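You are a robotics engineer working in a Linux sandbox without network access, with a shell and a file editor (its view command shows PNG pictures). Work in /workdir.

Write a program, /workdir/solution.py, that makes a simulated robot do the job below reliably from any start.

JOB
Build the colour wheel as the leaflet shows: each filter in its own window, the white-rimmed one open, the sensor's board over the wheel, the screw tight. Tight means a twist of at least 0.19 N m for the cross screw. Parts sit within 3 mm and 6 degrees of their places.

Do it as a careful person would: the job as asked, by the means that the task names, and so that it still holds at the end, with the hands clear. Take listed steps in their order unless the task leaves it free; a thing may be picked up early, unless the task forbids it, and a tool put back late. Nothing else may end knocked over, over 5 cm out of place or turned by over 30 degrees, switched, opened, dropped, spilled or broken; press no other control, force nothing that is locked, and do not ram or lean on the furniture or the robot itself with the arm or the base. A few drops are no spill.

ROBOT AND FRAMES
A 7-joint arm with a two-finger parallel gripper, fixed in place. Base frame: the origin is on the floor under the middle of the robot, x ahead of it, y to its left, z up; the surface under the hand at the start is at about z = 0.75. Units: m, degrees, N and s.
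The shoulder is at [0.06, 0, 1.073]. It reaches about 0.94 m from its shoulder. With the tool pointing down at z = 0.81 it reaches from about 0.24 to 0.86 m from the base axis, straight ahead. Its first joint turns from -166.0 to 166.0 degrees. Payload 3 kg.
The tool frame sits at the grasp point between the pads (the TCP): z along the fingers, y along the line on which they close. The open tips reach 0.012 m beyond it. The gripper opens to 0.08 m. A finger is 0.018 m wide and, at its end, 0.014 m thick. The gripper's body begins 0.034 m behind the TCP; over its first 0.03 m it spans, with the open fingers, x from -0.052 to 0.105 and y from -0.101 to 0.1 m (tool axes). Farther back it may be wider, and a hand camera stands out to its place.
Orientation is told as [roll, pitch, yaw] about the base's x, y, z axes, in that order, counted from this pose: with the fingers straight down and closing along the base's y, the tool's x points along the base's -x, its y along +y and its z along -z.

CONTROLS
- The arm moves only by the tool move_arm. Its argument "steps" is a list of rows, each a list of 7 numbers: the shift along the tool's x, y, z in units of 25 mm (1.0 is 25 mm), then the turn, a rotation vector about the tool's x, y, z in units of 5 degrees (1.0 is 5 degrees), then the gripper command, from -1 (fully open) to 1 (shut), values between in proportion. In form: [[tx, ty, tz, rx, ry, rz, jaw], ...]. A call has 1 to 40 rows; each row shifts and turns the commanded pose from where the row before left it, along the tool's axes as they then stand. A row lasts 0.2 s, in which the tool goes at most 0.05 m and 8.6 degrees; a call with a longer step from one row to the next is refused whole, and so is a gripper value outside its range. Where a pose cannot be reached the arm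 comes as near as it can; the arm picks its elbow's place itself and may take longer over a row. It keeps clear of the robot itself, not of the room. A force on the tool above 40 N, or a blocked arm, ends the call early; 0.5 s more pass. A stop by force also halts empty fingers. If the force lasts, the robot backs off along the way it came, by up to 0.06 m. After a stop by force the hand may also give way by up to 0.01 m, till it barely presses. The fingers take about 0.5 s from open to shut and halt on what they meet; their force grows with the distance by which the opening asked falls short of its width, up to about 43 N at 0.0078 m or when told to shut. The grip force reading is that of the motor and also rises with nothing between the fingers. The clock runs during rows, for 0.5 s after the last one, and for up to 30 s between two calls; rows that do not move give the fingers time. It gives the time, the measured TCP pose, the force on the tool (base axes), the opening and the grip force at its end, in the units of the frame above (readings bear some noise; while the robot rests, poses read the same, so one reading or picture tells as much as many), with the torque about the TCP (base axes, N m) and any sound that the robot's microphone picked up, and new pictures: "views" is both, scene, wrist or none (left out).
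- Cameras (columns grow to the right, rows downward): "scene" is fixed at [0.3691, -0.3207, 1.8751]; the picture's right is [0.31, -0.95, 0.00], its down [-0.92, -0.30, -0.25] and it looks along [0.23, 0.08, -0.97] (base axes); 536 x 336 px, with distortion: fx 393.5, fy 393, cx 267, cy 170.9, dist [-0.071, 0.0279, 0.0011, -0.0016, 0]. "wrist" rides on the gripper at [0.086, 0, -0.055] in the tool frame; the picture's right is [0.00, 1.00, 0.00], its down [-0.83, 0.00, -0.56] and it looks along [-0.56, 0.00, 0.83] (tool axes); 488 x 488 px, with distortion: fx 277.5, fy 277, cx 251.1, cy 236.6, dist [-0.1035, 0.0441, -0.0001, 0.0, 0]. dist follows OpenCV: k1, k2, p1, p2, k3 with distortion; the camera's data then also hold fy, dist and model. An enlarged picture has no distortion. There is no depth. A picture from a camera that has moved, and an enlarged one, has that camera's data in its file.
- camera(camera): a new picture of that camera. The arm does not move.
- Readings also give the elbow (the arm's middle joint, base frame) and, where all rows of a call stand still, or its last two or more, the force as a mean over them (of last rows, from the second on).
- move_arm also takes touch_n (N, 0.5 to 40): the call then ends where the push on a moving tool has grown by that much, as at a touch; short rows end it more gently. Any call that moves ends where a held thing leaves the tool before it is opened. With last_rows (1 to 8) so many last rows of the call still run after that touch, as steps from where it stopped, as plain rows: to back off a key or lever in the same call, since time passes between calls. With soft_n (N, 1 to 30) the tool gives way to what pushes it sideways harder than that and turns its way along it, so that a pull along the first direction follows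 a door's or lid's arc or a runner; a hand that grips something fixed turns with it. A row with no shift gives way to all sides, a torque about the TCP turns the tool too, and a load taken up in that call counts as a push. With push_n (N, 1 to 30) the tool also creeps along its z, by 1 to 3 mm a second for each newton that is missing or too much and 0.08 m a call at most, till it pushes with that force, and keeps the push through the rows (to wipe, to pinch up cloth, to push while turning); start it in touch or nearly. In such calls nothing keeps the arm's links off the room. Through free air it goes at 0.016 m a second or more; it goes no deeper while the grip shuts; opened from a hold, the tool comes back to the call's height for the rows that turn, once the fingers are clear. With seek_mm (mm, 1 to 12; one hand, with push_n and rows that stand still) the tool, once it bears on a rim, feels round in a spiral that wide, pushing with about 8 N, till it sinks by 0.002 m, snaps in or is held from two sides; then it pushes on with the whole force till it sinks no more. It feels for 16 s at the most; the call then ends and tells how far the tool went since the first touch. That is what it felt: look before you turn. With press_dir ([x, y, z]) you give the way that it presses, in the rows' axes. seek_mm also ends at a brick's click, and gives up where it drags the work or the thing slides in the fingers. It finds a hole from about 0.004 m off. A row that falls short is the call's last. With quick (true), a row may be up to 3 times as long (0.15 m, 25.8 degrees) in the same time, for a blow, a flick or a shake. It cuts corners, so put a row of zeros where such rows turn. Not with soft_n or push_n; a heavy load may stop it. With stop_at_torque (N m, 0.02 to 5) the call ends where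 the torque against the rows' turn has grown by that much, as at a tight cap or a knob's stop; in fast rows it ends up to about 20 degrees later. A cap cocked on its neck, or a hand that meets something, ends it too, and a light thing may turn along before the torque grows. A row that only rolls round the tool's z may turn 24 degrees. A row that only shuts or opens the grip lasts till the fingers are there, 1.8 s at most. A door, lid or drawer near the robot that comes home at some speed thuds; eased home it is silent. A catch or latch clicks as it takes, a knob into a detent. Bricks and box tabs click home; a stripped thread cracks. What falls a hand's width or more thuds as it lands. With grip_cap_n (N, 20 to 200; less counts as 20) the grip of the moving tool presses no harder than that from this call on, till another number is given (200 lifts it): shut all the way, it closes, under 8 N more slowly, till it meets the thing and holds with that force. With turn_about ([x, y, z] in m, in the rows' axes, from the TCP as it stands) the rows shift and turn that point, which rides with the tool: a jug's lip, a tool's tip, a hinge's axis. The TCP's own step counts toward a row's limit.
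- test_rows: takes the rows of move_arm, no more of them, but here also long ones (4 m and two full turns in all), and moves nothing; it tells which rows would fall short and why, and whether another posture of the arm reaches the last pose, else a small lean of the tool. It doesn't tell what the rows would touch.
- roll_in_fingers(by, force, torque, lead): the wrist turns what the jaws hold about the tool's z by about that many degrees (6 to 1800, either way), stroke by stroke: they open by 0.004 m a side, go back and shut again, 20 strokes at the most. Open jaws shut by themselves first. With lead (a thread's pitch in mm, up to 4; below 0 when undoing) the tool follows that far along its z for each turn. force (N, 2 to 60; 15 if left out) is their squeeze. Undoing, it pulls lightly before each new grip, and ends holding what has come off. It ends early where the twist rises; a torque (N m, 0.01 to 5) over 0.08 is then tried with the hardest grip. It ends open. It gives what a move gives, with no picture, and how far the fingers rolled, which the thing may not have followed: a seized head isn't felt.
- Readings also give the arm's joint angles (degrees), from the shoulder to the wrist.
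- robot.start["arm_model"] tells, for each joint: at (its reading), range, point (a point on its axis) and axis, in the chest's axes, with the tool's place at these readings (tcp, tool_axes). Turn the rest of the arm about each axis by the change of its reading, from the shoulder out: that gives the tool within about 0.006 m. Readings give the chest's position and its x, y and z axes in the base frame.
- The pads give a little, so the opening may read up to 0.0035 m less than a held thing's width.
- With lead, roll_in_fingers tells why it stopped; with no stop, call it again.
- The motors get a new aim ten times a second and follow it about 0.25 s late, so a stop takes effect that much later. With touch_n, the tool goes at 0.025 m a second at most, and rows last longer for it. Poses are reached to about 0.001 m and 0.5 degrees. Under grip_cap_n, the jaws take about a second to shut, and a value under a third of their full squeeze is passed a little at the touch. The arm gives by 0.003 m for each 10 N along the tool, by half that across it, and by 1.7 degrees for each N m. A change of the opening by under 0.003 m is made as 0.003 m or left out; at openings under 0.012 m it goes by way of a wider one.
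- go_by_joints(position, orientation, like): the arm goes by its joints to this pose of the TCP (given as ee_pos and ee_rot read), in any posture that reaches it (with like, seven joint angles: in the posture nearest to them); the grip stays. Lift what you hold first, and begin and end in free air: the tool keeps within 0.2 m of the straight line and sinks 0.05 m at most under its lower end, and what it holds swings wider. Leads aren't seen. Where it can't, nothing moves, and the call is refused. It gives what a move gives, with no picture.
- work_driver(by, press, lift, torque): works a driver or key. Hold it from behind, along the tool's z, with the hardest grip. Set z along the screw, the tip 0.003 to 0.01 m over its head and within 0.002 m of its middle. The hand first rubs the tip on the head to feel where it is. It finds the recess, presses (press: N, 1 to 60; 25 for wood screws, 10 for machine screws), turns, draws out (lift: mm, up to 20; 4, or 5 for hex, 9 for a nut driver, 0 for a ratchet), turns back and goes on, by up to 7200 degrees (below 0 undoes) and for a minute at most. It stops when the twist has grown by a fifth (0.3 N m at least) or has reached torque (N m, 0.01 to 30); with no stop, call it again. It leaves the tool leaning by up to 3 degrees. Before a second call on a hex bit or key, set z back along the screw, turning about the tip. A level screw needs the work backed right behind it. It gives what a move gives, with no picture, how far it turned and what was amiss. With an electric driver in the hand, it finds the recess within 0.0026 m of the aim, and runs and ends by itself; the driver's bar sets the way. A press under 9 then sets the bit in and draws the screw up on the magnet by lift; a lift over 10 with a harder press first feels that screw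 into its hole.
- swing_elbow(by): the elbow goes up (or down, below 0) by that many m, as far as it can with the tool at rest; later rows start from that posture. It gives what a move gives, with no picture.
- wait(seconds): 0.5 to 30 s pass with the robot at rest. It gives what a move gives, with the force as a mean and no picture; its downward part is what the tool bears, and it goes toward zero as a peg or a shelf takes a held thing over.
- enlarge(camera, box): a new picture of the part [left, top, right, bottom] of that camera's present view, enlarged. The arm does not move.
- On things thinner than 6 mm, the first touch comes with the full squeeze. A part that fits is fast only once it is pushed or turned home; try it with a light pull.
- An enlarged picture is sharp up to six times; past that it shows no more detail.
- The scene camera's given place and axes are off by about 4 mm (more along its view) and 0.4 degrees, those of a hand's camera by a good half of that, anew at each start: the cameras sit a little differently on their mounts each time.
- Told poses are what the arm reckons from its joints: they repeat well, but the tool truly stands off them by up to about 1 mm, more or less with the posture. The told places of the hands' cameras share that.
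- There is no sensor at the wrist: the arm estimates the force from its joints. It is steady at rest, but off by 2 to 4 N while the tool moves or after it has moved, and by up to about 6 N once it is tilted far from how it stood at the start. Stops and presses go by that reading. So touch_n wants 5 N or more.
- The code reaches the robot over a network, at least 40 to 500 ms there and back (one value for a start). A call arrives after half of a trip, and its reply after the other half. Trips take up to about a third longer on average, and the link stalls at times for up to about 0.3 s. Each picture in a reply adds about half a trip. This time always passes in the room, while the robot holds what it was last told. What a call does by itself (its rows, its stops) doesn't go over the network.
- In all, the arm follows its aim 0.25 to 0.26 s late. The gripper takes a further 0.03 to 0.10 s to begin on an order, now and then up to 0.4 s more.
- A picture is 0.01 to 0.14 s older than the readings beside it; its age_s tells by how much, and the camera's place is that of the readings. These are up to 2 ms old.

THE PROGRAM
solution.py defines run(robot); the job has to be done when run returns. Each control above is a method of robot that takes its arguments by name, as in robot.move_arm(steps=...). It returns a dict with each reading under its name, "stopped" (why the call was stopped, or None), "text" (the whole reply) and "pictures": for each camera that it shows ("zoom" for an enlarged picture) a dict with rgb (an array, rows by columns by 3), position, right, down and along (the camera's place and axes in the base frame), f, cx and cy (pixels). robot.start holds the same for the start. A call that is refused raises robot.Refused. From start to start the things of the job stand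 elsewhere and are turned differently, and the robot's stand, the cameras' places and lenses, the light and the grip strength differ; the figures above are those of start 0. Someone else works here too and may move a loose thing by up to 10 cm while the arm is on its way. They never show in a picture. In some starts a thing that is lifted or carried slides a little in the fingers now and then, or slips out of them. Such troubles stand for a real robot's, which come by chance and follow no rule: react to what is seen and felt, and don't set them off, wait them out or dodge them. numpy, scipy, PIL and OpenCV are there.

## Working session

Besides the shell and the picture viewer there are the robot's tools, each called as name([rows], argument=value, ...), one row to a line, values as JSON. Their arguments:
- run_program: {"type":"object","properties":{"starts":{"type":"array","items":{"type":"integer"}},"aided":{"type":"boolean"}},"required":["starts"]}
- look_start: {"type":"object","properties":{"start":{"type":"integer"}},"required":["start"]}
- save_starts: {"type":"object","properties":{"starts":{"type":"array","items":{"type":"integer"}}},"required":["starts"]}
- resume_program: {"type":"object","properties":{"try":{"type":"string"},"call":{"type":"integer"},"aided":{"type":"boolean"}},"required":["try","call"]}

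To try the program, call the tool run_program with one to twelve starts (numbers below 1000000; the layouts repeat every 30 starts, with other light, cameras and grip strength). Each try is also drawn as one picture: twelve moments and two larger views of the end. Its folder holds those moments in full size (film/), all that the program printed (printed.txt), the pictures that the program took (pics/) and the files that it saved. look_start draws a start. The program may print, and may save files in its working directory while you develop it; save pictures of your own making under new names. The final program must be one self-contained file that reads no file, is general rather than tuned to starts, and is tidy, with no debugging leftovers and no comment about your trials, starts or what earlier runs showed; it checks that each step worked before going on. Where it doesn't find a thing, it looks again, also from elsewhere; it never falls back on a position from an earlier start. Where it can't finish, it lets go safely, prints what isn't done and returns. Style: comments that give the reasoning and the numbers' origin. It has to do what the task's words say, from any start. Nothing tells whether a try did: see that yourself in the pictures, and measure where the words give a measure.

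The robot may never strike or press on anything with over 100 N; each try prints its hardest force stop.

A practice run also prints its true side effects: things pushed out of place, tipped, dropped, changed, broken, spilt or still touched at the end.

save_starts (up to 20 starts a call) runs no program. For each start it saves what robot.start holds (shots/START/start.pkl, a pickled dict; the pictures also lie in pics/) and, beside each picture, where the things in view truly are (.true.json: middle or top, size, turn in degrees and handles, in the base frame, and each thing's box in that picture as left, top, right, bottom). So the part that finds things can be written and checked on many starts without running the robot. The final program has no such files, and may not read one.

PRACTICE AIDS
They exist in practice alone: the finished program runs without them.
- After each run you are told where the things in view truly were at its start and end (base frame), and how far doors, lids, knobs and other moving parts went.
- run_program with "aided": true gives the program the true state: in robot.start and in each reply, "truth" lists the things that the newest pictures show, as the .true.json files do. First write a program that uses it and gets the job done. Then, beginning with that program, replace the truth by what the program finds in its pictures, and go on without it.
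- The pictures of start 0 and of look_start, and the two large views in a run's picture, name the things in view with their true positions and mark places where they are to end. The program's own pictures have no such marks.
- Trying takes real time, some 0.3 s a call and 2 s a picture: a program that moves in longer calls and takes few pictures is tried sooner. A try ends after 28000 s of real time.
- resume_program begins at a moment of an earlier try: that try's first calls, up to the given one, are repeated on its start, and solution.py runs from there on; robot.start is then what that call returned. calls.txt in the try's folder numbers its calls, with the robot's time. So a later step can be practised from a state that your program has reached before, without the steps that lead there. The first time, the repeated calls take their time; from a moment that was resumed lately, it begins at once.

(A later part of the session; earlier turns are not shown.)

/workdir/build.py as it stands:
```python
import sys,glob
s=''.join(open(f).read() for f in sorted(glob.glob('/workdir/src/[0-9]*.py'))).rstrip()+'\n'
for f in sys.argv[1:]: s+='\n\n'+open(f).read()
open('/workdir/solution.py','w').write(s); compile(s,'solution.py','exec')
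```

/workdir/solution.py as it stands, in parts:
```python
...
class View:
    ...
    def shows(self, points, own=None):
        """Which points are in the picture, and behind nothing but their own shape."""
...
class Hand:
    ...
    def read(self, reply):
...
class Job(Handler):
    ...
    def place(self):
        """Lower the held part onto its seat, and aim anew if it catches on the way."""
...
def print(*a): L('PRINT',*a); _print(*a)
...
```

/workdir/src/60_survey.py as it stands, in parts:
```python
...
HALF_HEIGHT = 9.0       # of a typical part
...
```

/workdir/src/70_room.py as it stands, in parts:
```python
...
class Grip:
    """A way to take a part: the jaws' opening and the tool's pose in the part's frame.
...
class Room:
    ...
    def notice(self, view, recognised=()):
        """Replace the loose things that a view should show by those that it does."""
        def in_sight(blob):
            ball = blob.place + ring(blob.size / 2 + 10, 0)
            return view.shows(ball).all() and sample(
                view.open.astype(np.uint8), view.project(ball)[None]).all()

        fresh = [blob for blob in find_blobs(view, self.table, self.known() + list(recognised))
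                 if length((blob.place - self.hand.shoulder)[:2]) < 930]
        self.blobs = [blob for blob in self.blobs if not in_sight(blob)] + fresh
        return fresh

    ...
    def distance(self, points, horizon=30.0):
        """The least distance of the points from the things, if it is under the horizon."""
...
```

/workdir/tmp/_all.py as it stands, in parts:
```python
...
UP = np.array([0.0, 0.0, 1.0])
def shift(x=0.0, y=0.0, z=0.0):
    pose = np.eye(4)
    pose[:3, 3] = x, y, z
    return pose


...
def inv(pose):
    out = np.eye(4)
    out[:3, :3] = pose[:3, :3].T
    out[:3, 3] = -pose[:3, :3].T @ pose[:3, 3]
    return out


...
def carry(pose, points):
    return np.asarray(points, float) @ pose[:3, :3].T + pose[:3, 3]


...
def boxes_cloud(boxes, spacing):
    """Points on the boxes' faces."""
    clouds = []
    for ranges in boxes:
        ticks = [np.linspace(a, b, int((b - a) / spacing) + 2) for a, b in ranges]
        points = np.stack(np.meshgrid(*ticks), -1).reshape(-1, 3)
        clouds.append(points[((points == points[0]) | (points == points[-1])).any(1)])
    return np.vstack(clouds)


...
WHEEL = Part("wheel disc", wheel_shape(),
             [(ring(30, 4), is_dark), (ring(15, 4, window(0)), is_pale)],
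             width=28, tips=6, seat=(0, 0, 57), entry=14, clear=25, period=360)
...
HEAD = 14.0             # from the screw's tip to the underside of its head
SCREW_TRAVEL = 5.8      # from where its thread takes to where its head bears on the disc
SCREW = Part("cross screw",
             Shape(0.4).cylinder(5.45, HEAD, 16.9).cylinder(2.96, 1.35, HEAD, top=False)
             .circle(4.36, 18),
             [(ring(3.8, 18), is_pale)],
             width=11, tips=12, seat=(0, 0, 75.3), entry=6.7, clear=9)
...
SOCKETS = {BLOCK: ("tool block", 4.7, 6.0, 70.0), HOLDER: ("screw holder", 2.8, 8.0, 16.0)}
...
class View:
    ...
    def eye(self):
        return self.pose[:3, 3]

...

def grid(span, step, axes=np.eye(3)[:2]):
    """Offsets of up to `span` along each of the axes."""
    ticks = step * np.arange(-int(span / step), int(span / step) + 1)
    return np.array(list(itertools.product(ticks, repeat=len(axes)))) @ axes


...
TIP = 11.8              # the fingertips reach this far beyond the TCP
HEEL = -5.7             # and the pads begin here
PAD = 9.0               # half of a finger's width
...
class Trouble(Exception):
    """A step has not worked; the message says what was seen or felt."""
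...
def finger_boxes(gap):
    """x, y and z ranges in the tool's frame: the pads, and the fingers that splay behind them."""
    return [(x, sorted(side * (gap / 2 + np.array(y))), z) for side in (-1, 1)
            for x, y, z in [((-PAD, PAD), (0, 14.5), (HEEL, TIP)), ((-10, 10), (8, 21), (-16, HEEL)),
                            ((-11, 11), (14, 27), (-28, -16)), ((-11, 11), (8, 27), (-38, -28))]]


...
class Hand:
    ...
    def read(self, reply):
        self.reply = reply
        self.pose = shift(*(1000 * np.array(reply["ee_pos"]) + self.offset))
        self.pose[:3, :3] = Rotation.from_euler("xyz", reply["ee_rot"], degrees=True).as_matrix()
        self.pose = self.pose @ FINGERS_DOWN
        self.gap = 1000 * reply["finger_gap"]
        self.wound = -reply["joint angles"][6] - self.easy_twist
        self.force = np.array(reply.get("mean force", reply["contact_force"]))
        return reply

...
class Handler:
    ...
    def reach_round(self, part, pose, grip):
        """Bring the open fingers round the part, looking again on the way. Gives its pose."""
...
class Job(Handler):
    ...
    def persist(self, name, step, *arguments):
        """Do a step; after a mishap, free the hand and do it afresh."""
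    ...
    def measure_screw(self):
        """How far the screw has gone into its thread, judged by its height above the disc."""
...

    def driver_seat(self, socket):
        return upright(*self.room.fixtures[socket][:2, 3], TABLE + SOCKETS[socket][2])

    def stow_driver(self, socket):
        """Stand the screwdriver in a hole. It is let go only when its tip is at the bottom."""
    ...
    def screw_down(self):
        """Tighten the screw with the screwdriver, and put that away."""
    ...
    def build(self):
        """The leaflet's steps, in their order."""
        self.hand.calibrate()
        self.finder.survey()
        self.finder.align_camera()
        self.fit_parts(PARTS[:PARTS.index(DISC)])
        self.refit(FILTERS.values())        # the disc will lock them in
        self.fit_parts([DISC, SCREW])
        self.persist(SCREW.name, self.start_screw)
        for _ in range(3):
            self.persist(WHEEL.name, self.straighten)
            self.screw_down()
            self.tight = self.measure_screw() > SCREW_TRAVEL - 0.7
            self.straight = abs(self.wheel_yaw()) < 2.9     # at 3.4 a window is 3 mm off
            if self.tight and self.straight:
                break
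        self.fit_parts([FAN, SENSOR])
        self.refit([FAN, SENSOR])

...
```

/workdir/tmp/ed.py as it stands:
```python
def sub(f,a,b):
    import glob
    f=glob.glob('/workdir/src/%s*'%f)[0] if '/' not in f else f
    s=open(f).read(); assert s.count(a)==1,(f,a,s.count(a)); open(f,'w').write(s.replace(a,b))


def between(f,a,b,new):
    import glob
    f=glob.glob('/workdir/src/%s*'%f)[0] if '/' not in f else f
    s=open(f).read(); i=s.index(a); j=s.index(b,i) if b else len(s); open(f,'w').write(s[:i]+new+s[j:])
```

View /workdir/tmp/a.png

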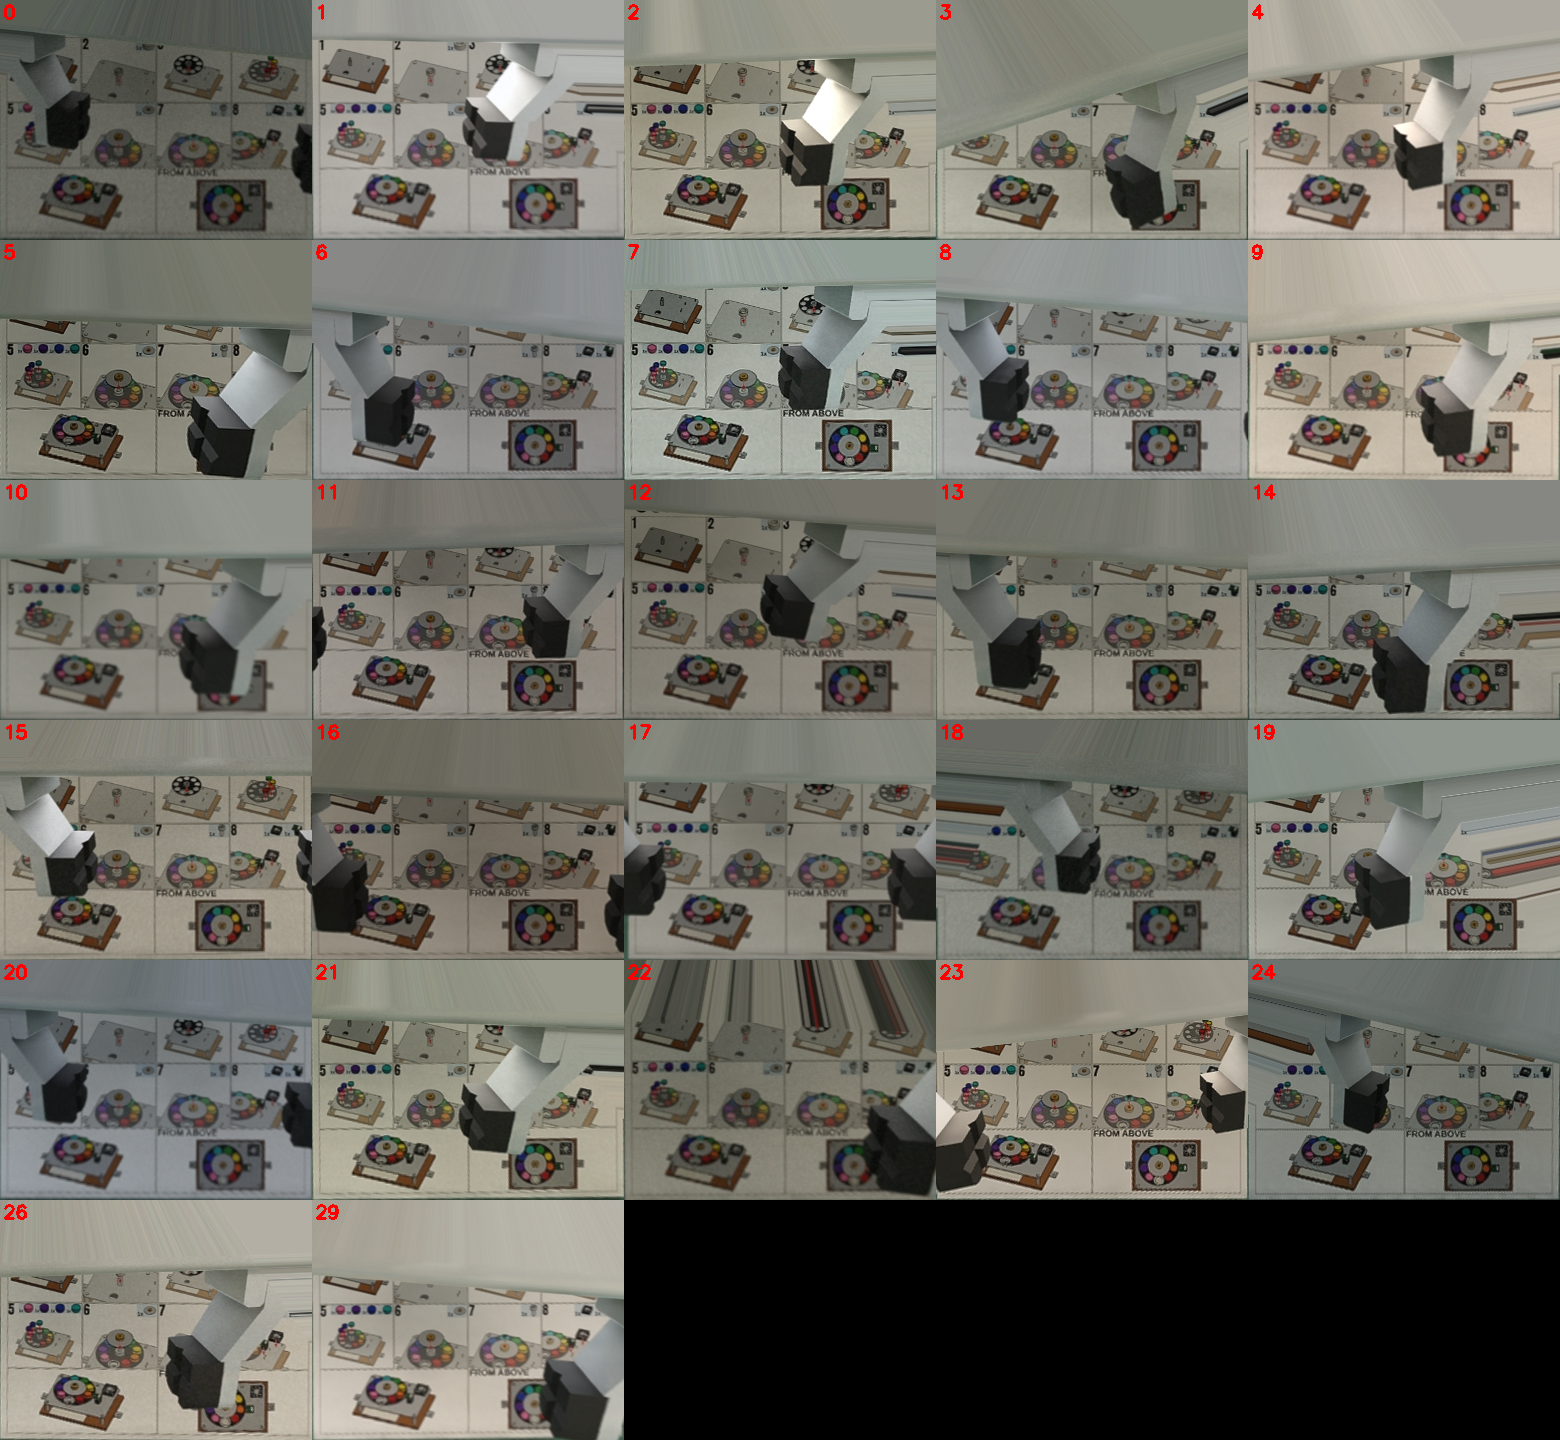

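```bash
cd /workdir && cat > src/00_doc.py <<'EOF'
"""Builds the colour wheel as its leaflet shows.

The steps: the spacer and the wheel go onto the motor's shaft, the eight filters into their
windows, and the retaining disc and the screw on top. The screw is started with the fingers and
tightened with the screwdriver. Last, the fan and the sensor go onto their pins.

Everything is found with the hand camera, by fitting the edges of known shapes to its pictures.
The fits leave only some tenths of a millimetre, less than the robot knows its own place. So a
held part and its seat are measured from the same pose, just before they are joined.

Each step is checked. If a part has been moved, has slid or has fallen, it is looked for anew,
set upright if need be, and the step is done again.
"""

EOF
python3 build.py && cat > tmp/lint.py <<'EOF'
import ast,re,collections
s=open('/workdir/solution.py').read(); t=ast.parse(s)
for i,l in enumerate(s.split('\n'),1):
    if len(l)>100 or l!=l.rstrip(): print(i,len(l),l.strip()[:110])
loads=collections.Counter(); stores=collections.defaultdict(list)
for n in ast.walk(t):
    if isinstance(n,ast.Name): (loads.update([n.id]) if isinstance(n.ctx,ast.Load) else stores[n.id].append(n.lineno))
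    if isinstance(n,ast.Attribute): (loads.update([n.attr]) if isinstance(n.ctx,ast.Load) else stores[n.attr].append(n.lineno))
    if isinstance(n,(ast.FunctionDef,ast.ClassDef)): stores[n.name].append(n.lineno)
    if isinstance(n,ast.alias): stores[n.asname or n.name].append(0)
print('unused',{k:v for k,v in stores.items() if not loads[k] and k not in('_','__init__')})
for f in ast.walk(t):
    if isinstance(f,ast.FunctionDef):
        ld={n.id for n in ast.walk(f) if isinstance(n,ast.Name) and isinstance(n.ctx,ast.Load)}
        st={n.id for n in ast.walk(f) if isinstance(n,ast.Name) and isinstance(n.ctx,ast.Store)}|{a.arg for a in f.args.args}
        u=st-ld-{'_','self'}
        if u: print(f.name,f.lineno,u)
import builtins
allst=set(stores)|{a.arg for n in ast.walk(t) if isinstance(n,ast.arguments) for a in n.args+n.kwonlyargs+[x for x in (n.vararg,n.kwarg) if x]}|{n.name for n in ast.walk(t) if isinstance(n,ast.ExceptHandler)}
print('undefined',{n.id for n in ast.walk(t) if isinstance(n,ast.Name)}-allst-set(dir(builtins)))
print(re.findall(r'(?i).{20}\b(?:trial|start \d|earlier|debug|todo|run \d).{20}',s))
print('blank runs',[s[:m.start()].count('\n') for m in re.finditer(r'\n\n\n\n',s)], len(s.split('\n')))
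EOF
python3 tmp/lint.py
```

```text
721 101 for x, y, z in [((-PAD, PAD), (0, 14.5), (HEEL, TIP)), ((-10, 10), (8, 21), (-16, HEEL)),
1354 101 if part.shape.distance(carry(inv(pose), [blob.place + HALF_HEIGHT * UP])) > 12]
1839 104 angles = itertools.product(grid(4, fine, UP[None])[:, 2], grid(swing, fine, UP[None])[:, 2])
2097 102 pose = self.reach_round(SCREW, pose, Grip(SCREW, hand.easy_twist, rise=HEAD - SCREW.tips))
2171 101 return shift(*(aside + height * UP)) @ self.driver_seat(socket) @ turned @ inv(self.held)
unused {'run': [2296], 'force': [786]}
is_dark 374 {'hue'}
undefined set()
['                    trial = cover(*(place + m', 'st, place, moving = trial, place + move, True', '          if rated(*trial)[0] > rated(*best)[']
blank runs [] 2303
```

```bash
cd /workdir && grep -n "\.force" tmp/x_*.py | head -3; cat > tmp/e.py <<'EOF'
import sys; sys.path.insert(0,'/workdir/tmp')
from ed import *
between('50','''    return [(x, sorted(side * (gap''','''PALM =''','''    finger = [((-PAD, PAD), (0, 14.5), (HEEL, TIP)), ((-10, 10), (8, 21), (-16, HEEL)),
              ((-11, 11), (14, 27), (-28, -16)), ((-11, 11), (8, 27), (-38, -28))]
    return [(x, sorted(side * (gap / 2 + np.array(y))), z)
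            for side in (-1, 1) for x, y, z in finger]


''')
sub('50','''        self.force = np.array(reply.get("mean force", reply["contact_force"]))
''','')
sub('70','''        self.blobs = [blob for blob in self.blobs
                      if part.shape.distance(carry(inv(pose), [blob.place + HALF_HEIGHT * UP])) > 12]''',
'''        to_part = inv(pose) @ shift(z=HALF_HEIGHT)
        self.blobs = [blob for blob in self.blobs
                      if part.shape.distance(carry(to_part, [blob.place])) > 12]''')
sub('80','''itertools.product(grid(4, fine, UP[None])[:, 2], grid(swing, fine, UP[None])[:, 2])''','''itertools.product(ticks(4, fine), ticks(swing, fine))''')
between('40','''def grid(span''',None,'''def ticks(span, step):
    """Values from -span to span, with 0 among them."""
    return step * np.arange(-int(span / step), int(span / step) + 1)


def grid(span, step, axes=np.eye(3)[:2]):
    """Offsets of up to `span` along each of the axes."""
    return np.array(list(itertools.product(ticks(span, step), repeat=len(axes)))) @ axes


''')
sub('20','''        ticks = [np.linspace(a, b, int((b - a) / spacing) + 2) for a, b in ranges]
        points = np.stack(np.meshgrid(*ticks), -1).reshape(-1, 3)''','''        marks = [np.linspace(a, b, int((b - a) / spacing) + 2) for a, b in ranges]
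        points = np.stack(np.meshgrid(*marks), -1).reshape(-1, 3)''')
sub('90','''            pose = self.reach_round(SCREW, pose, Grip(SCREW, hand.easy_twist, rise=HEAD - SCREW.tips))''',
'''            by_its_head = Grip(SCREW, hand.easy_twist, rise=HEAD - SCREW.tips)
            pose = self.reach_round(SCREW, pose, by_its_head)''')
sub('90','''            return shift(*(aside + height * UP)) @ self.driver_seat(socket) @ turned @ inv(self.held)''',
'''            seated = self.driver_seat(socket) @ turned @ inv(self.held)
            return shift(*(aside + height * UP)) @ seated''')
sub('90','''    def driver_seat(self, socket):
''','''    def driver_seat(self, socket):
        if socket not in self.room.fixtures:
            raise Trouble(f"the {SOCKETS[socket][0]} has not been found")
''')
sub('90','''            self.persist(WHEEL.name, self.straighten)
            self.screw_down()
            self.tight = self.measure_screw() > SCREW_TRAVEL - 0.7''','''            with contextlib.suppress(Trouble):      # what counts is how it stands in the end
                self.persist(WHEEL.name, self.straighten)
            self.screw_down()
            self.tight = self.persist(SCREW.name, self.measure_screw) > SCREW_TRAVEL - 0.7''')
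EOF
python3 tmp/e.py; sed -i -E 's/\btrial\b/probe/g' src/60_survey.py src/70_room.py; python3 build.py; python3 tmp/lint.py; sed -n '70,200p' tmp/x_log.py | cut -c1-220
```

```text
tmp/x_exp.py:13:        ok=h.move([tool_at(x,64) for x in np.linspace(a,goal,6)],pace=2,rest=2,touch_n=7); print(ok,h.force)
unused {'run': [2306]}
is_dark 374 {'hue'}
undefined set()
[]
blank runs [] 2313
    ids={id(v):k for k,v in _names().items()}
    class P(_pickle.Pickler):
        def persistent_id(s,o): return 'robot' if isinstance(o,_Robot) else ids.get(id(o))
    with open('state_%d.pkl'%_ST['call'],'wb') as f: P(f).dump((job,job.hand.robot.start))
def load_state(robot,f):
    d=_names(); d['robot']=robot
    class U(_pickle.Unpickler):
        def persistent_load(s,k): return d[k]
    job,robot.start=U(open('/workdir/runs/'+f,'rb')).load(); _ST['call']=int(f.split('_')[-1][:-4]); return job
def _mark(name):
    for c in _CL:
        if name in c.__dict__:
            def g(self,*a,_f=getattr(c,name),**k):
                L('>>>',name,*a); save_state(self); return _f(self,*a,**k)
            setattr(c,name,g)
for _n in ('install','start_screw','aim_driver','tighten','stow_driver','fetch_driver','straighten','free_hand','place'): _mark(_n)
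class _Robot:
    def __init__(s,r): s._r=r
    def __getattr__(s,n):
        f=getattr(s._r,n)
        if n in('start','Refused'): return f
        def g(**k):
            o=f(**k); _ST['call']+=1; _ST['t']=o.get('time',_ST['t'])
            if 'finger_gap' in o: _ST['gap']=1000*o['finger_gap']
            if n=='test_rows': L('    test',repr(o.get('would fall short'))[:100],o['text'][:200].replace('\n',' | '))
            elif 'ee_pos' in o:
                std=('time','ee_pos','ee_rot','contact_force','ft_torque','finger_gap','gripper_force','joint','elbow','chest','mean force','mean torque','hardest','stops so')
                rest=' | '.join(l for l in o['text'].split('\n') if not l.startswith(std))
                L('    '+n[:4],len(k.get('steps',[])),{a:b for a,b in k.items() if a!='steps'} or '',1000*np.array(o['ee_pos']),np.array(o['ee_rot']),'F',np.array(o['contact_force']),'gap %.1f'%(1000*o['finger_gap']),res
            return o
        return g
_run=run
def run(robot):
    try: _run(_Robot(robot))
    except Exception: L(_tb.format_exc()); _print('CRASH',_tb.format_exc()[-150:])
    finally:
        _pickle.dump(_FITS,open('fits.pkl','wb')); L('END cpu',_time.process_time())
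```

```bash
cd /workdir && python3 build.py && cp solution.py tmp/clean_043.py && cp -r src src_043 && python3 build.py tmp/x_log.py
```

```text
(no output)
```

run_program(starts=[85,87,88,61,67,74,69,72,115,117,118,124])

```text
start 85: the program ran to its end; ended at 2565 s after 1130 calls; force stops 0; side effects: cw bracket screw holder tipped; cw bracket screw holder was pushed out of place; picture: runs/043_start85/film.png
truly, at the start (base frame, m): shaft spacer middle [0.732, 0.022, 0.756], turned -18.0 degrees; wheel disc middle [0.421, -0.035, 0.757], turned 172.0 degrees; red filter middle [0.639, -0.398, 0.758], turned 2.0 degrees; orange filter middle [0.524, -0.635, 0.758], turned -167.0 degrees; yellow filter middle [0.601, -0.634, 0.758], turned 44.0 degrees; green filter middle [0.433, -0.245, 0.758], turned 102.0 degrees; teal filter middle [0.57, -0.471, 0.758], turned -9.0 degrees; blue filter middle [0.525, -0.568, 0.758], turned 77.0 degrees; purple filter middle [0.522, -0.516, 0.758], turned 86.0 degrees; pink filter middle [0.758, -0.301, 0.758], turned 63.0 degrees; retaining disc middle [0.625, 0.23, 0.756], turned 105.0 degrees; home sensor middle [0.706, 0.098, 0.764], turned 66.0 degrees; cooling fan middle [0.566, 0.068, 0.757], turned -2.0 degrees; screw holder middle [0.695, -0.36, 0.758], turned -90.0 degrees
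truly, at the end (base frame, m): wheel disc middle [0.625, -0.15, 0.814], turned -88.0 degrees; red filter middle [0.588, -0.184, 0.813], turned 6.0 degrees; orange filter middle [0.618, -0.2, 0.813], turned -104.0 degrees; yellow filter middle [0.652, -0.192, 0.813], turned -152.0 degrees; green filter middle [0.673, -0.165, 0.813], turned -6.0 degrees; teal filter middle [0.671, -0.132, 0.813], turned -77.0 degrees; blue filter middle [0.648, -0.106, 0.813], turned 117.0 degrees; purple filter middle [0.615, -0.101, 0.813], turned 47.0 degrees; pink filter middle [0.586, -0.119, 0.813], turned 116.0 degrees; retaining disc middle [0.625, -0.15, 0.827], turned 73.0 degrees; home sensor middle [0.617, -0.23, 0.809], turned -91.0 degrees; cooling fan middle [0.675, -0.253, 0.803], turned -180.0 degrees; cross screw middle [0.625, -0.15, 0.828], turned -100.0 degrees; leaflet middle [0.935, -0.186, 0.883], turned -82.0 degrees; cross screwdriver middle [0.566, -0.319, 0.762], turned 62.0 degrees; screw holder middle [0.664, -0.361, 0.77], turned -91.0 degrees
wheel disc: it does not stay straight
screwdriver: the screw holder is nowhere to be seen
screwdriver: the screw holder is nowhere to be seen
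screwdriver: the screw holder is nowhere to be seen
screwdriver: the screw holder is nowhere to be seen
screwdriver: the screw holder is nowhere to be seen
screwdriver: the screw holder is nowhere to be seen
The screwdriver is not back in its block.
The colour wheel is built.

start 87: the program ran to its end; ended at 1209 s after 584 calls; force stops 0; side effects: none; picture: runs/043_start87/film.png
truly, at the start (base frame, m): shaft spacer middle [0.798, 0.08, 0.756], turned -1.0 degrees; wheel disc middle [0.586, 0.18, 0.757], turned -46.0 degrees; red filter middle [0.862, 0.069, 0.758], turned -163.0 degrees; orange filter middle [0.552, -0.314, 0.758], turned -113.0 degrees; yellow filter middle [0.726, -0.316, 0.758], turned -107.0 degrees; green filter middle [0.783, -0.004, 0.758], turned 143.0 degrees; teal filter middle [0.57, -0.376, 0.758], turned -31.0 degrees; blue filter middle [0.419, -0.108, 0.758], turned -57.0 degrees; purple filter middle [0.54, -0.011, 0.758], turned 20.0 degrees; pink filter middle [0.82, -0.168, 0.758], turned -77.0 degrees; retaining disc middle [0.798, 0.242, 0.756], turned 163.0 degrees; home sensor middle [0.55, 0.332, 0.764], turned -38.0 degrees; cooling fan middle [0.64, 0.421, 0.757], turned -18.0 degrees; cross screw middle [0.716, -0.435, 0.759], turned 122.0 degrees
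truly, at the end (base frame, m): wheel disc middle [0.675, 0.0, 0.814], turned -89.0 degrees; red filter middle [0.637, -0.033, 0.813], turned -134.0 degrees; orange filter middle [0.667, -0.049, 0.813], turned -52.0 degrees; yellow filter middle [0.7, -0.043, 0.813], turned -76.0 degrees; green filter middle [0.722, -0.017, 0.813], turned 164.0 degrees; teal filter middle [0.722, 0.017, 0.813], turned 50.0 degrees; blue filter middle [0.699, 0.043, 0.813], turned -56.0 degrees; purple filter middle [0.666, 0.049, 0.813], turned 60.0 degrees; pink filter middle [0.637, 0.032, 0.813], turned -45.0 degrees; retaining disc middle [0.675, 0.0, 0.827], turned 145.0 degrees; home sensor middle [0.667, -0.081, 0.809], turned -90.0 degrees; cooling fan middle [0.725, -0.103, 0.803], turned -90.0 degrees; cross screw middle [0.675, 0.0, 0.828], turned -100.0 degrees; leaflet middle [1.003, 0.079, 0.883], turned -90.0 degrees; screw holder middle [0.741, -0.212, 0.758], turned -90.0 degrees; cross screwdriver middle [0.806, -0.364, 0.851], turned -100.0 degrees
The colour wheel is built.

start 88: the program ran to its end; ended at 1200 s after 591 calls; force stops 0; side effects: none; picture: runs/043_start88/film.png
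truly, at the start (base frame, m): shaft spacer middle [0.506, 0.084, 0.756], turned -103.0 degrees; wheel disc middle [0.5, 0.203, 0.757], turned -11.0 degrees; red filter middle [0.403, -0.419, 0.758], turned 2.0 degrees; orange filter middle [0.471, -0.216, 0.758], turned -140.0 degrees; yellow filter middle [0.41, -0.337, 0.758], turned 121.0 degrees; green filter middle [0.702, -0.344, 0.758], turned 85.0 degrees; teal filter middle [0.517, -0.479, 0.758], turned -20.0 degrees; blue filter middle [0.521, -0.424, 0.758], turned 95.0 degrees; purple filter middle [0.573, -0.252, 0.758], turned -21.0 degrees; pink filter middle [0.803, -0.059, 0.758], turned -51.0 degrees; retaining disc middle [0.731, 0.263, 0.756], turned -148.0 degrees; home sensor middle [0.791, 0.039, 0.764], turned -114.0 degrees; cooling fan middle [0.509, 0.385, 0.757], turned 177.0 degrees; cross screw middle [0.736, -0.044, 0.759], turned 75.0 degrees; screw holder middle [0.695, -0.26, 0.758], turned -90.0 degrees
truly, at the end (base frame, m): wheel disc middle [0.625, -0.05, 0.814], turned -88.0 degrees; red filter middle [0.587, -0.084, 0.813], turned 153.0 degrees; orange filter middle [0.618, -0.099, 0.813], turned -128.0 degrees; yellow filter middle [0.651, -0.092, 0.813], turned 33.0 degrees; green filter middle [0.672, -0.065, 0.813], turned 107.0 degrees; teal filter middle [0.671, -0.031, 0.813], turned -69.0 degrees; blue filter middle [0.648, -0.006, 0.813], turned 86.0 degrees; purple filter middle [0.615, -0.001, 0.813], turned -19.0 degrees; pink filter middle [0.586, -0.019, 0.813], turned -19.0 degrees; retaining disc middle [0.625, -0.05, 0.827], turned -176.0 degrees; home sensor middle [0.617, -0.13, 0.809], turned -90.0 degrees; cooling fan middle [0.675, -0.153,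 0.803], turned 90.0 degrees; cross screw middle [0.625, -0.05, 0.828], turned -158.0 degrees; screw holder middle [0.691, -0.26, 0.758], turned -89.0 degrees; leaflet middle [0.973, -0.075, 0.883], turned -83.0 degrees; cross screwdriver middle [0.804, -0.406, 0.851], turned -40.0 degrees
The colour wheel is built.

start 61: the program ran to its end; ended at 2390 s after 1058 calls; force stops 0; side effects: cw bracket screw holder was pushed out of place; picture: runs/043_start61/film.png
truly, at the start (base frame, m): shaft spacer middle [0.524, -0.128, 0.756], turned 48.0 degrees; wheel disc middle [0.44, -0.321, 0.757], turned -135.0 degrees; red filter middle [0.017, -0.526, 0.758], turned -106.0 degrees; orange filter middle [0.253, -0.391, 0.758], turned 154.0 degrees; yellow filter middle [0.2, -0.61, 0.758], turned -49.0 degrees; green filter middle [0.0, -0.737, 0.758], turned 172.0 degrees; teal filter middle [0.182, -0.544, 0.758], turned -72.0 degrees; blue filter middle [0.072, -0.705, 0.758], turned 102.0 degrees; purple filter middle [0.123, -0.647, 0.758], turned 154.0 degrees; pink filter middle [0.527, -0.582, 0.758], turned 161.0 degrees; retaining disc middle [0.576, -0.401, 0.756], turned -165.0 degrees; home sensor middle [0.664, -0.47, 0.764], turned 46.0 degrees; cooling fan middle [0.711, -0.341, 0.757], turned -39.0 degrees
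truly, at the end (base frame, m): wheel disc middle [0.371, -0.513, 0.814], turned -134.0 degrees; red filter middle [0.321, -0.509, 0.813], turned 59.0 degrees; orange filter middle [0.33, -0.542, 0.813], turned 99.0 degrees; yellow filter middle [0.358, -0.561, 0.813], turned 144.0 degrees; green filter middle [0.392, -0.558, 0.813], turned 78.0 degrees; teal filter middle [0.416, -0.533, 0.813], turned 3.0 degrees; blue filter middle [0.419, -0.498, 0.813], turned 124.0 degrees; purple filter middle [0.399, -0.472, 0.813], turned 178.0 degrees; pink filter middle [0.365, -0.462, 0.813], turned -11.0 degrees; retaining disc middle [0.371, -0.513, 0.827], turned 170.0 degrees; home sensor middle [0.309, -0.563, 0.809], turned -135.0 degrees; cooling fan middle [0.334, -0.62, 0.803], turned 135.0 degrees; cross screw middle [0.371, -0.513, 0.828], turned 69.0 degrees; screw holder middle [0.249, -0.688, 0.77], turned -136.0 degrees; leaflet middle [0.581, -0.756, 0.883], turned -134.0 degrees; cross screwdriver middle [0.188, -0.611, 0.767], turned -142.0 degrees
screwdriver: the screw holder is nowhere to be seen
screwdriver: the screw holder is nowhere to be seen
screwdriver: the screw holder is nowhere to be seen
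screwdriver: the screw holder is nowhere to be seen
screwdriver: the screw holder is nowhere to be seen
screwdriver: the screw holder is nowhere to be seen
The screwdriver is not back in its block.
The colour wheel is built.

start 67: the program ran to its end; ended at 1411 s after 676 calls; force stops 0; side effects: none; picture: runs/043_start67/film.png
truly, at the start (base frame, m): shaft spacer middle [0.723, 0.15, 0.756], turned -54.0 degrees; wheel disc middle [0.61, 0.059, 0.757], turned 93.0 degrees; red filter middle [0.737, -0.199, 0.758], turned 78.0 degrees; orange filter middle [0.45, -0.271, 0.758], turned -153.0 degrees; yellow filter middle [0.379, -0.289, 0.758], turned -26.0 degrees; green filter middle [0.564, -0.338, 0.758], turned 171.0 degrees; teal filter middle [0.399, -0.355, 0.758], turned -33.0 degrees; blue filter middle [0.522, -0.527, 0.758], turned -17.0 degrees; purple filter middle [0.455, -0.501, 0.758], turned -59.0 degrees; pink filter middle [0.641, -0.418, 0.758], turned 67.0 degrees; retaining disc middle [0.432, 0.139, 0.756], turned 91.0 degrees; home sensor middle [0.631, 0.248, 0.764], turned -130.0 degrees; cooling fan middle [0.692, 0.279, 0.757], turned 61.0 degrees
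truly, at the end (base frame, m): wheel disc middle [0.625, -0.15, 0.814], turned -89.0 degrees; red filter middle [0.587, -0.184, 0.813], turned 79.0 degrees; orange filter middle [0.617, -0.2, 0.813], turned 178.0 degrees; yellow filter middle [0.651, -0.193, 0.813], turned -4.0 degrees; green filter middle [0.673, -0.166, 0.813], turned 155.0 degrees; teal filter middle [0.671, -0.132, 0.813], turned -82.0 degrees; blue filter middle [0.649, -0.107, 0.813], turned -46.0 degrees; purple filter middle [0.615, -0.101, 0.813], turned -16.0 degrees; pink filter middle [0.586, -0.119, 0.813], turned -136.0 degrees; retaining disc middle [0.625, -0.15, 0.827], turned 54.0 degrees; home sensor middle [0.617, -0.23, 0.809], turned -90.0 degrees; cooling fan middle [0.675, -0.253, 0.803], turned 0.0 degrees; cross screw middle [0.625, -0.15, 0.828], turned 160.0 degrees; cross screwdriver middle [0.792, -0.437, 0.851], turned -110.0 degrees; screw holder middle [0.692, -0.358, 0.758], turned -88.0 degrees; leaflet middle [0.973, -0.132, 0.883], turned -92.0 degrees
wheel disc: it catches 14 mm above its seat
The colour wheel is built.

start 74: the program ran to its end; ended at 1452 s after 684 calls; force stops 0; side effects: none; picture: runs/043_start74/film.png
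truly, at the start (base frame, m): shaft spacer middle [0.846, 0.014, 0.756], turned -85.0 degrees; wheel disc middle [0.638, 0.08, 0.757], turned 21.0 degrees; red filter middle [0.696, -0.361, 0.758], turned -114.0 degrees; orange filter middle [0.527, -0.339, 0.758], turned -25.0 degrees; yellow filter middle [0.608, -0.341, 0.758], turned -97.0 degrees; green filter middle [0.885, -0.212, 0.758], turned 156.0 degrees; teal filter middle [0.61, -0.454, 0.758], turned 69.0 degrees; blue filter middle [0.9, -0.121, 0.758], turned 76.0 degrees; purple filter middle [0.612, -0.258, 0.758], turned 14.0 degrees; pink filter middle [0.434, -0.342, 0.758], turned 102.0 degrees; retaining disc middle [0.823, 0.133, 0.756], turned -87.0 degrees; home sensor middle [0.794, 0.228, 0.764], turned 178.0 degrees; cooling fan middle [0.646, 0.344, 0.757], turned 134.0 degrees; cross screw middle [0.541, -0.097, 0.759], turned -86.0 degrees
truly, at the end (base frame, m): wheel disc middle [0.725, -0.1, 0.814], turned -89.0 degrees; red filter middle [0.687, -0.134, 0.813], turned 6.0 degrees; orange filter middle [0.717, -0.15, 0.813], turned 117.0 degrees; yellow filter middle [0.75, -0.144, 0.813], turned -76.0 degrees; green filter middle [0.772, -0.117, 0.813], turned 157.0 degrees; teal filter middle [0.771, -0.082, 0.813], turned 153.0 degrees; blue filter middle [0.749, -0.057, 0.813], turned -43.0 degrees; purple filter middle [0.715, -0.052, 0.813], turned 35.0 degrees; pink filter middle [0.686, -0.069, 0.813], turned 152.0 degrees; retaining disc middle [0.725, -0.1, 0.827], turned -96.0 degrees; home sensor middle [0.717, -0.18, 0.809], turned -90.0 degrees; cooling fan middle [0.775, -0.203, 0.803], turned 0.0 degrees; cross screw middle [0.725, -0.1, 0.828], turned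 -28.0 degrees; cross screwdriver middle [0.884, -0.354, 0.851], turned -121.0 degrees; screw holder middle [0.793, -0.308, 0.758], turned -90.0 degrees; tool block middle [0.882, -0.355, 0.785], turned -108.0 degrees
blue filter: it is no longer where it was
The colour wheel is built.

start 69: the program ran to its end; ended at 6150 s after 2086 calls; force stops 0; side effects: cw pink on the floor; picture: runs/043_start69/film.png
truly, at the start (base frame, m): shaft spacer middle [0.612, 0.54, 0.756], turned -83.0 degrees; wheel disc middle [0.203, 0.581, 0.757], turned 48.0 degrees; red filter middle [0.415, 0.313, 0.758], turned 169.0 degrees; orange filter middle [0.557, 0.296, 0.758], turned 111.0 degrees; yellow filter middle [0.669, 0.11, 0.758], turned 146.0 degrees; green filter middle [0.343, 0.464, 0.758], turned -112.0 degrees; teal filter middle [0.393, 0.209, 0.758], turned 95.0 degrees; blue filter middle [0.712, 0.201, 0.758], turned 144.0 degrees; purple filter middle [0.634, 0.264, 0.758], turned 120.0 degrees; pink filter middle [0.387, 0.364, 0.758], turned -153.0 degrees; retaining disc middle [0.376, 0.692, 0.756], turned -11.0 degrees; home sensor middle [0.411, 0.817, 0.764], turned -7.0 degrees; cooling fan middle [0.245, 0.708, 0.757], turned 122.0 degrees; cross screw middle [0.582, 0.245, 0.759], turned -178.0 degrees
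truly, at the end (base frame, m): wheel disc middle [0.477, 0.477, 0.814], turned -40.0 degrees; red filter middle [0.477, 0.427, 0.813], turned -69.0 degrees; orange filter middle [0.509, 0.439, 0.813], turned 111.0 degrees; yellow filter middle [0.526, 0.469, 0.813], turned 177.0 degrees; green filter middle [0.52, 0.502, 0.813], turned -21.0 degrees; teal filter middle [0.494, 0.524, 0.813], turned -14.0 degrees; blue filter middle [0.46, 0.524, 0.813], turned -28.0 degrees; purple filter middle [0.434, 0.502, 0.813], turned 152.0 degrees; retaining disc middle [0.477, 0.478, 0.827], turned 4.0 degrees; home sensor middle [0.529, 0.415, 0.809], turned -45.0 degrees; cooling fan middle [0.586, 0.44, 0.803], turned 45.0 degrees; cross screw middle [0.477, 0.477, 0.828], turned -68.0 degrees; screw holder middle [0.673, 0.374, 0.758], turned -41.0 degrees; cross screwdriver middle [0.798, 0.355, 0.851], turned -50.0 degrees; leaflet middle [0.699, 0.761, 0.883], turned -43.0 degrees; tool block middle [0.797, 0.355, 0.785], turned -54.0 degrees
retaining disc: it is no longer where it was
wheel disc: stopped in row 7: the force on the tool changed by as much as was asked; the commanded pose now lies on the row's line, as far along as the tool got
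wheel disc: it does not stay straight
wheel disc: it does not stay straight
wheel disc: it does not stay straight
wheel disc: it does not stay straight
wheel disc: it does not stay straight
wheel disc: it does not stay straight
wheel disc: it does not stay straight
wheel disc: it does not stay straight
wheel disc: it does not stay straight
wheel disc: it does not stay straight
wheel disc: it does not stay straight
wheel disc: it does not stay straight
wheel disc: it does not stay straight
wheel disc: it does not stay straight
wheel disc: it does not stay straight
wheel disc: it does not stay straight
wheel disc: it does not stay straight
Not done: the pink filter is not on its seat; the wheel is not turned straight.

start 72: the program ran to its end; ended at 1624 s after 690 calls; force stops 0; side effects: none; picture: runs/043_start72/film.png
truly, at the start (base frame, m): shaft spacer middle [0.7, 0.075, 0.756], turned 85.0 degrees; wheel disc middle [0.48, 0.075, 0.757], turned 47.0 degrees; red filter middle [0.447, -0.237, 0.758], turned -170.0 degrees; orange filter middle [0.759, -0.36, 0.758], turned -2.0 degrees; yellow filter middle [0.576, -0.354, 0.758], turned -159.0 degrees; green filter middle [0.774, -0.149, 0.758], turned -12.0 degrees; teal filter middle [0.545, -0.503, 0.758], turned -102.0 degrees; blue filter middle [0.789, -0.213, 0.758], turned 104.0 degrees; purple filter middle [0.761, -0.309, 0.758], turned -133.0 degrees; pink filter middle [0.681, 0.018, 0.758], turned -136.0 degrees; retaining disc middle [0.709, 0.215, 0.756], turned 136.0 degrees; home sensor middle [0.615, 0.008, 0.764], turned -169.0 degrees; cooling fan middle [0.944, 0.076, 0.757], turned 144.0 degrees; cross screw middle [0.444, -0.073, 0.759], turned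 127.0 degrees
truly, at the end (base frame, m): wheel disc middle [0.625, -0.15, 0.814], turned -88.0 degrees; red filter middle [0.588, -0.184, 0.813], turned -167.0 degrees; orange filter middle [0.618, -0.2, 0.813], turned 79.0 degrees; yellow filter middle [0.651, -0.193, 0.813], turned 43.0 degrees; green filter middle [0.673, -0.166, 0.813], turned -9.0 degrees; teal filter middle [0.671, -0.131, 0.813], turned -9.0 degrees; blue filter middle [0.648, -0.106, 0.813], turned 106.0 degrees; purple filter middle [0.615, -0.102, 0.813], turned -99.0 degrees; pink filter middle [0.586, -0.12, 0.813], turned -142.0 degrees; retaining disc middle [0.625, -0.15, 0.827], turned 112.0 degrees; home sensor middle [0.617, -0.23, 0.809], turned -90.0 degrees; cooling fan middle [0.675, -0.253, 0.803], turned 0.0 degrees; cross screw middle [0.625, -0.15, 0.828], turned 171.0 degrees; leaflet middle [0.944, -0.216, 0.883], turned -86.0 degrees; screw holder middle [0.688, -0.361, 0.758], turned -89.0 degrees; cross screwdriver middle [0.691, -0.506, 0.851], turned 35.0 degrees
The colour wheel is built.

start 115: the program ran to its end; ended at 1754 s after 771 calls; force stops 0; side effects: none; picture: runs/043_start115/film.png
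truly, at the start (base frame, m): shaft spacer middle [0.732, 0.023, 0.756], turned -18.0 degrees; wheel disc middle [0.421, -0.035, 0.757], turned 172.0 degrees; red filter middle [0.64, -0.398, 0.758], turned 2.0 degrees; orange filter middle [0.524, -0.635, 0.758], turned -167.0 degrees; yellow filter middle [0.601, -0.633, 0.758], turned 44.0 degrees; green filter middle [0.433, -0.245, 0.758], turned 102.0 degrees; teal filter middle [0.57, -0.471, 0.758], turned -9.0 degrees; blue filter middle [0.526, -0.568, 0.758], turned 77.0 degrees; purple filter middle [0.522, -0.516, 0.758], turned 86.0 degrees; pink filter middle [0.758, -0.301, 0.758], turned 63.0 degrees; retaining disc middle [0.625, 0.23, 0.756], turned 105.0 degrees; home sensor middle [0.706, 0.098, 0.764], turned 66.0 degrees; cooling fan middle [0.566, 0.068, 0.757], turned -2.0 degrees; cross screw middle [0.536, -0.41, 0.759], turned 10.0 degrees; screw holder middle [0.695, -0.36, 0.758], turned -90.0 degrees
truly, at the end (base frame, m): wheel disc middle [0.625, -0.15, 0.814], turned -104.0 degrees; red filter middle [0.58, -0.172, 0.813], turned -83.0 degrees; orange filter middle [0.604, -0.195, 0.813], turned -119.0 degrees; yellow filter middle [0.638, -0.198, 0.813], turned 161.0 degrees; green filter middle [0.666, -0.178, 0.813], turned 2.0 degrees; teal filter middle [0.674, -0.145, 0.813], turned 67.0 degrees; blue filter middle [0.659, -0.114, 0.813], turned 62.0 degrees; purple filter middle [0.628, -0.1, 0.813], turned 53.0 degrees; pink filter middle [0.596, -0.109, 0.813], turned 81.0 degrees; retaining disc middle [0.625, -0.15, 0.827], turned 38.0 degrees; home sensor middle [0.617, -0.23, 0.809], turned -90.0 degrees; cooling fan middle [0.675, -0.253, 0.803], turned -90.0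 degrees; cross screw middle [0.625, -0.15, 0.828], turned -168.0 degrees; leaflet middle [0.935, -0.185, 0.883], turned -82.0 degrees; screw holder middle [0.693, -0.359, 0.758], turned -91.0 degrees; cross screwdriver middle [0.738, -0.522, 0.851], turned -23.0 degrees
cooling fan: stopped in row 7: the held thing left the tool; the commanded pose is now the measured one
cooling fan: stopped in row 5: the held thing left the tool; the commanded pose is now the measured one
Not done: the green filter is not on its seat; the yellow filter is not on its seat; the orange filter is not on its seat; the red filter is not on its seat; the pink filter is not on its seat; the purple filter is not on its seat; the blue filter is not on its seat; the teal filter is not on its seat.

start 117: the program ran to its end; ended at 2367 s after 1080 calls; force stops 0; side effects: cw bracket screw holder was pushed out of place; picture: runs/043_start117/film.png
truly, at the start (base frame, m): shaft spacer middle [0.798, 0.08, 0.756], turned -1.0 degrees; wheel disc middle [0.586, 0.18, 0.757], turned -46.0 degrees; red filter middle [0.862, 0.069, 0.758], turned -163.0 degrees; orange filter middle [0.552, -0.314, 0.758], turned -113.0 degrees; yellow filter middle [0.726, -0.316, 0.758], turned -107.0 degrees; green filter middle [0.783, -0.004, 0.758], turned 143.0 degrees; teal filter middle [0.57, -0.376, 0.758], turned -31.0 degrees; blue filter middle [0.419, -0.108, 0.758], turned -57.0 degrees; purple filter middle [0.54, -0.011, 0.758], turned 20.0 degrees; pink filter middle [0.82, -0.168, 0.758], turned -77.0 degrees; retaining disc middle [0.798, 0.242, 0.756], turned 163.0 degrees; home sensor middle [0.55, 0.332, 0.764], turned -38.0 degrees; cooling fan middle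 [0.64, 0.421, 0.757], turned -18.0 degrees
truly, at the end (base frame, m): wheel disc middle [0.675, 0.0, 0.814], turned -90.0 degrees; red filter middle [0.636, -0.031, 0.813], turned -34.0 degrees; orange filter middle [0.666, -0.049, 0.813], turned -64.0 degrees; yellow filter middle [0.7, -0.043, 0.813], turned 172.0 degrees; green filter middle [0.722, -0.017, 0.813], turned 162.0 degrees; teal filter middle [0.722, 0.017, 0.813], turned 48.0 degrees; blue filter middle [0.7, 0.043, 0.813], turned -107.0 degrees; purple filter middle [0.667, 0.049, 0.813], turned 49.0 degrees; pink filter middle [0.637, 0.033, 0.813], turned -48.0 degrees; retaining disc middle [0.675, 0.0, 0.827], turned 147.0 degrees; home sensor middle [0.667, -0.081, 0.809], turned -90.0 degrees; cooling fan middle [0.725, -0.103, 0.803], turned 180.0 degrees; cross screw middle [0.675, 0.0, 0.828], turned 169.0 degrees; screw holder middle [0.713, -0.212, 0.77], turned -89.0 degrees; leaflet middle [1.003, 0.079, 0.883], turned -90.0 degrees; cross screwdriver middle [0.616, -0.218, 0.767], turned -86.0 degrees
screwdriver: the screw holder is nowhere to be seen
screwdriver: the screw holder is nowhere to be seen
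screwdriver: the screw holder is nowhere to be seen
screwdriver: the screw holder is nowhere to be seen
screwdriver: the screw holder is nowhere to be seen
screwdriver: the screw holder is nowhere to be seen
The screwdriver is not back in its block.
The colour wheel is built.

start 118: the program ran to its end; ended at 1418 s after 601 calls; force stops 0; side effects: none; picture: runs/043_start118/film.png
truly, at the start (base frame, m): shaft spacer middle [0.506, 0.084, 0.756], turned -103.0 degrees; wheel disc middle [0.5, 0.203, 0.757], turned -11.0 degrees; red filter middle [0.403, -0.419, 0.758], turned 2.0 degrees; orange filter middle [0.471, -0.216, 0.758], turned -140.0 degrees; yellow filter middle [0.41, -0.337, 0.758], turned 121.0 degrees; green filter middle [0.702, -0.344, 0.758], turned 85.0 degrees; teal filter middle [0.517, -0.479, 0.758], turned -20.0 degrees; blue filter middle [0.521, -0.424, 0.758], turned 95.0 degrees; purple filter middle [0.573, -0.252, 0.758], turned -21.0 degrees; pink filter middle [0.803, -0.059, 0.758], turned -51.0 degrees; retaining disc middle [0.731, 0.263, 0.756], turned -148.0 degrees; home sensor middle [0.791, 0.039, 0.764], turned -114.0 degrees; cooling fan middle [0.509, 0.385, 0.757], turned 177.0 degrees
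truly, at the end (base frame, m): wheel disc middle [0.625, -0.049, 0.814], turned -89.0 degrees; red filter middle [0.588, -0.082, 0.813], turned 22.0 degrees; orange filter middle [0.617, -0.098, 0.813], turned -179.0 degrees; yellow filter middle [0.65, -0.092, 0.813], turned 160.0 degrees; green filter middle [0.672, -0.066, 0.813], turned 178.0 degrees; teal filter middle [0.672, -0.031, 0.813], turned 70.0 degrees; blue filter middle [0.649, -0.005, 0.813], turned 86.0 degrees; purple filter middle [0.615, 0.0, 0.813], turned -29.0 degrees; pink filter middle [0.586, -0.017, 0.813], turned -49.0 degrees; retaining disc middle [0.625, -0.05, 0.827], turned -179.0 degrees; home sensor middle [0.617, -0.13, 0.809], turned -89.0 degrees; cooling fan middle [0.675, -0.153, 0.803], turned 90.0 degrees; cross screw middle [0.625, -0.05, 0.828], turned -143.0 degrees; screw holder middle [0.693, -0.261, 0.758], turned -90.0 degrees; leaflet middle [0.973, -0.075, 0.883], turned -83.0 degrees; cross screwdriver middle [0.805, -0.407, 0.851], turned -40.0 degrees
green filter: stopped in row 6: the held thing left the tool; the commanded pose is now the measured one
The colour wheel is built.

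start 124: the program ran to its end; ended at 1210 s after 515 calls; force stops 0; side effects: none; picture: runs/043_start124/film.png
truly, at the start (base frame, m): shaft spacer middle [0.618, 0.539, 0.756], turned -161.0 degrees; wheel disc middle [0.289, 0.785, 0.757], turned 52.0 degrees; red filter middle [0.694, 0.179, 0.758], turned 179.0 degrees; orange filter middle [0.633, 0.227, 0.758], turned -56.0 degrees; yellow filter middle [0.542, 0.374, 0.758], turned -122.0 degrees; green filter middle [0.404, 0.307, 0.758], turned 137.0 degrees; teal filter middle [0.658, 0.326, 0.758], turned -65.0 degrees; blue filter middle [0.401, 0.397, 0.758], turned 28.0 degrees; purple filter middle [0.635, 0.386, 0.758], turned -156.0 degrees; pink filter middle [0.416, 0.696, 0.758], turned 85.0 degrees; retaining disc middle [0.55, 0.601, 0.756], turned 67.0 degrees; home sensor middle [0.15, 0.834, 0.764], turned 70.0 degrees; cooling fan middle [0.143, 0.64, 0.757], turned 147.0 degrees; cross screw middle [0.479, 0.648, 0.759], turned 5.0 degrees
truly, at the end (base frame, m): wheel disc middle [0.407, 0.548, 0.814], turned -45.0 degrees; red filter middle [0.403, 0.498, 0.813], turned 174.0 degrees; orange filter middle [0.436, 0.507, 0.813], turned -31.0 degrees; yellow filter middle [0.455, 0.535, 0.813], turned -128.0 degrees; green filter middle [0.452, 0.569, 0.813], turned 11.0 degrees; teal filter middle [0.428, 0.594, 0.813], turned -90.0 degrees; blue filter middle [0.394, 0.596, 0.813], turned 52.0 degrees; purple filter middle [0.366, 0.576, 0.813], turned -171.0 degrees; pink filter middle [0.357, 0.544, 0.813], turned 80.0 degrees; retaining disc middle [0.407, 0.548, 0.827], turned 113.0 degrees; home sensor middle [0.458, 0.486, 0.809],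 turned -45.0 degrees; cooling fan middle [0.515, 0.511, 0.803], turned 135.0 degrees; cross screw middle [0.407, 0.548, 0.828], turned 53.0 degrees; leaflet middle [0.639, 0.763, 0.883], turned -43.0 degrees; screw holder middle [0.605, 0.449, 0.758], turned -45.0 degrees; cross screwdriver middle [0.754, 0.35, 0.851], turned -36.0 degrees
The colour wheel is built.
```

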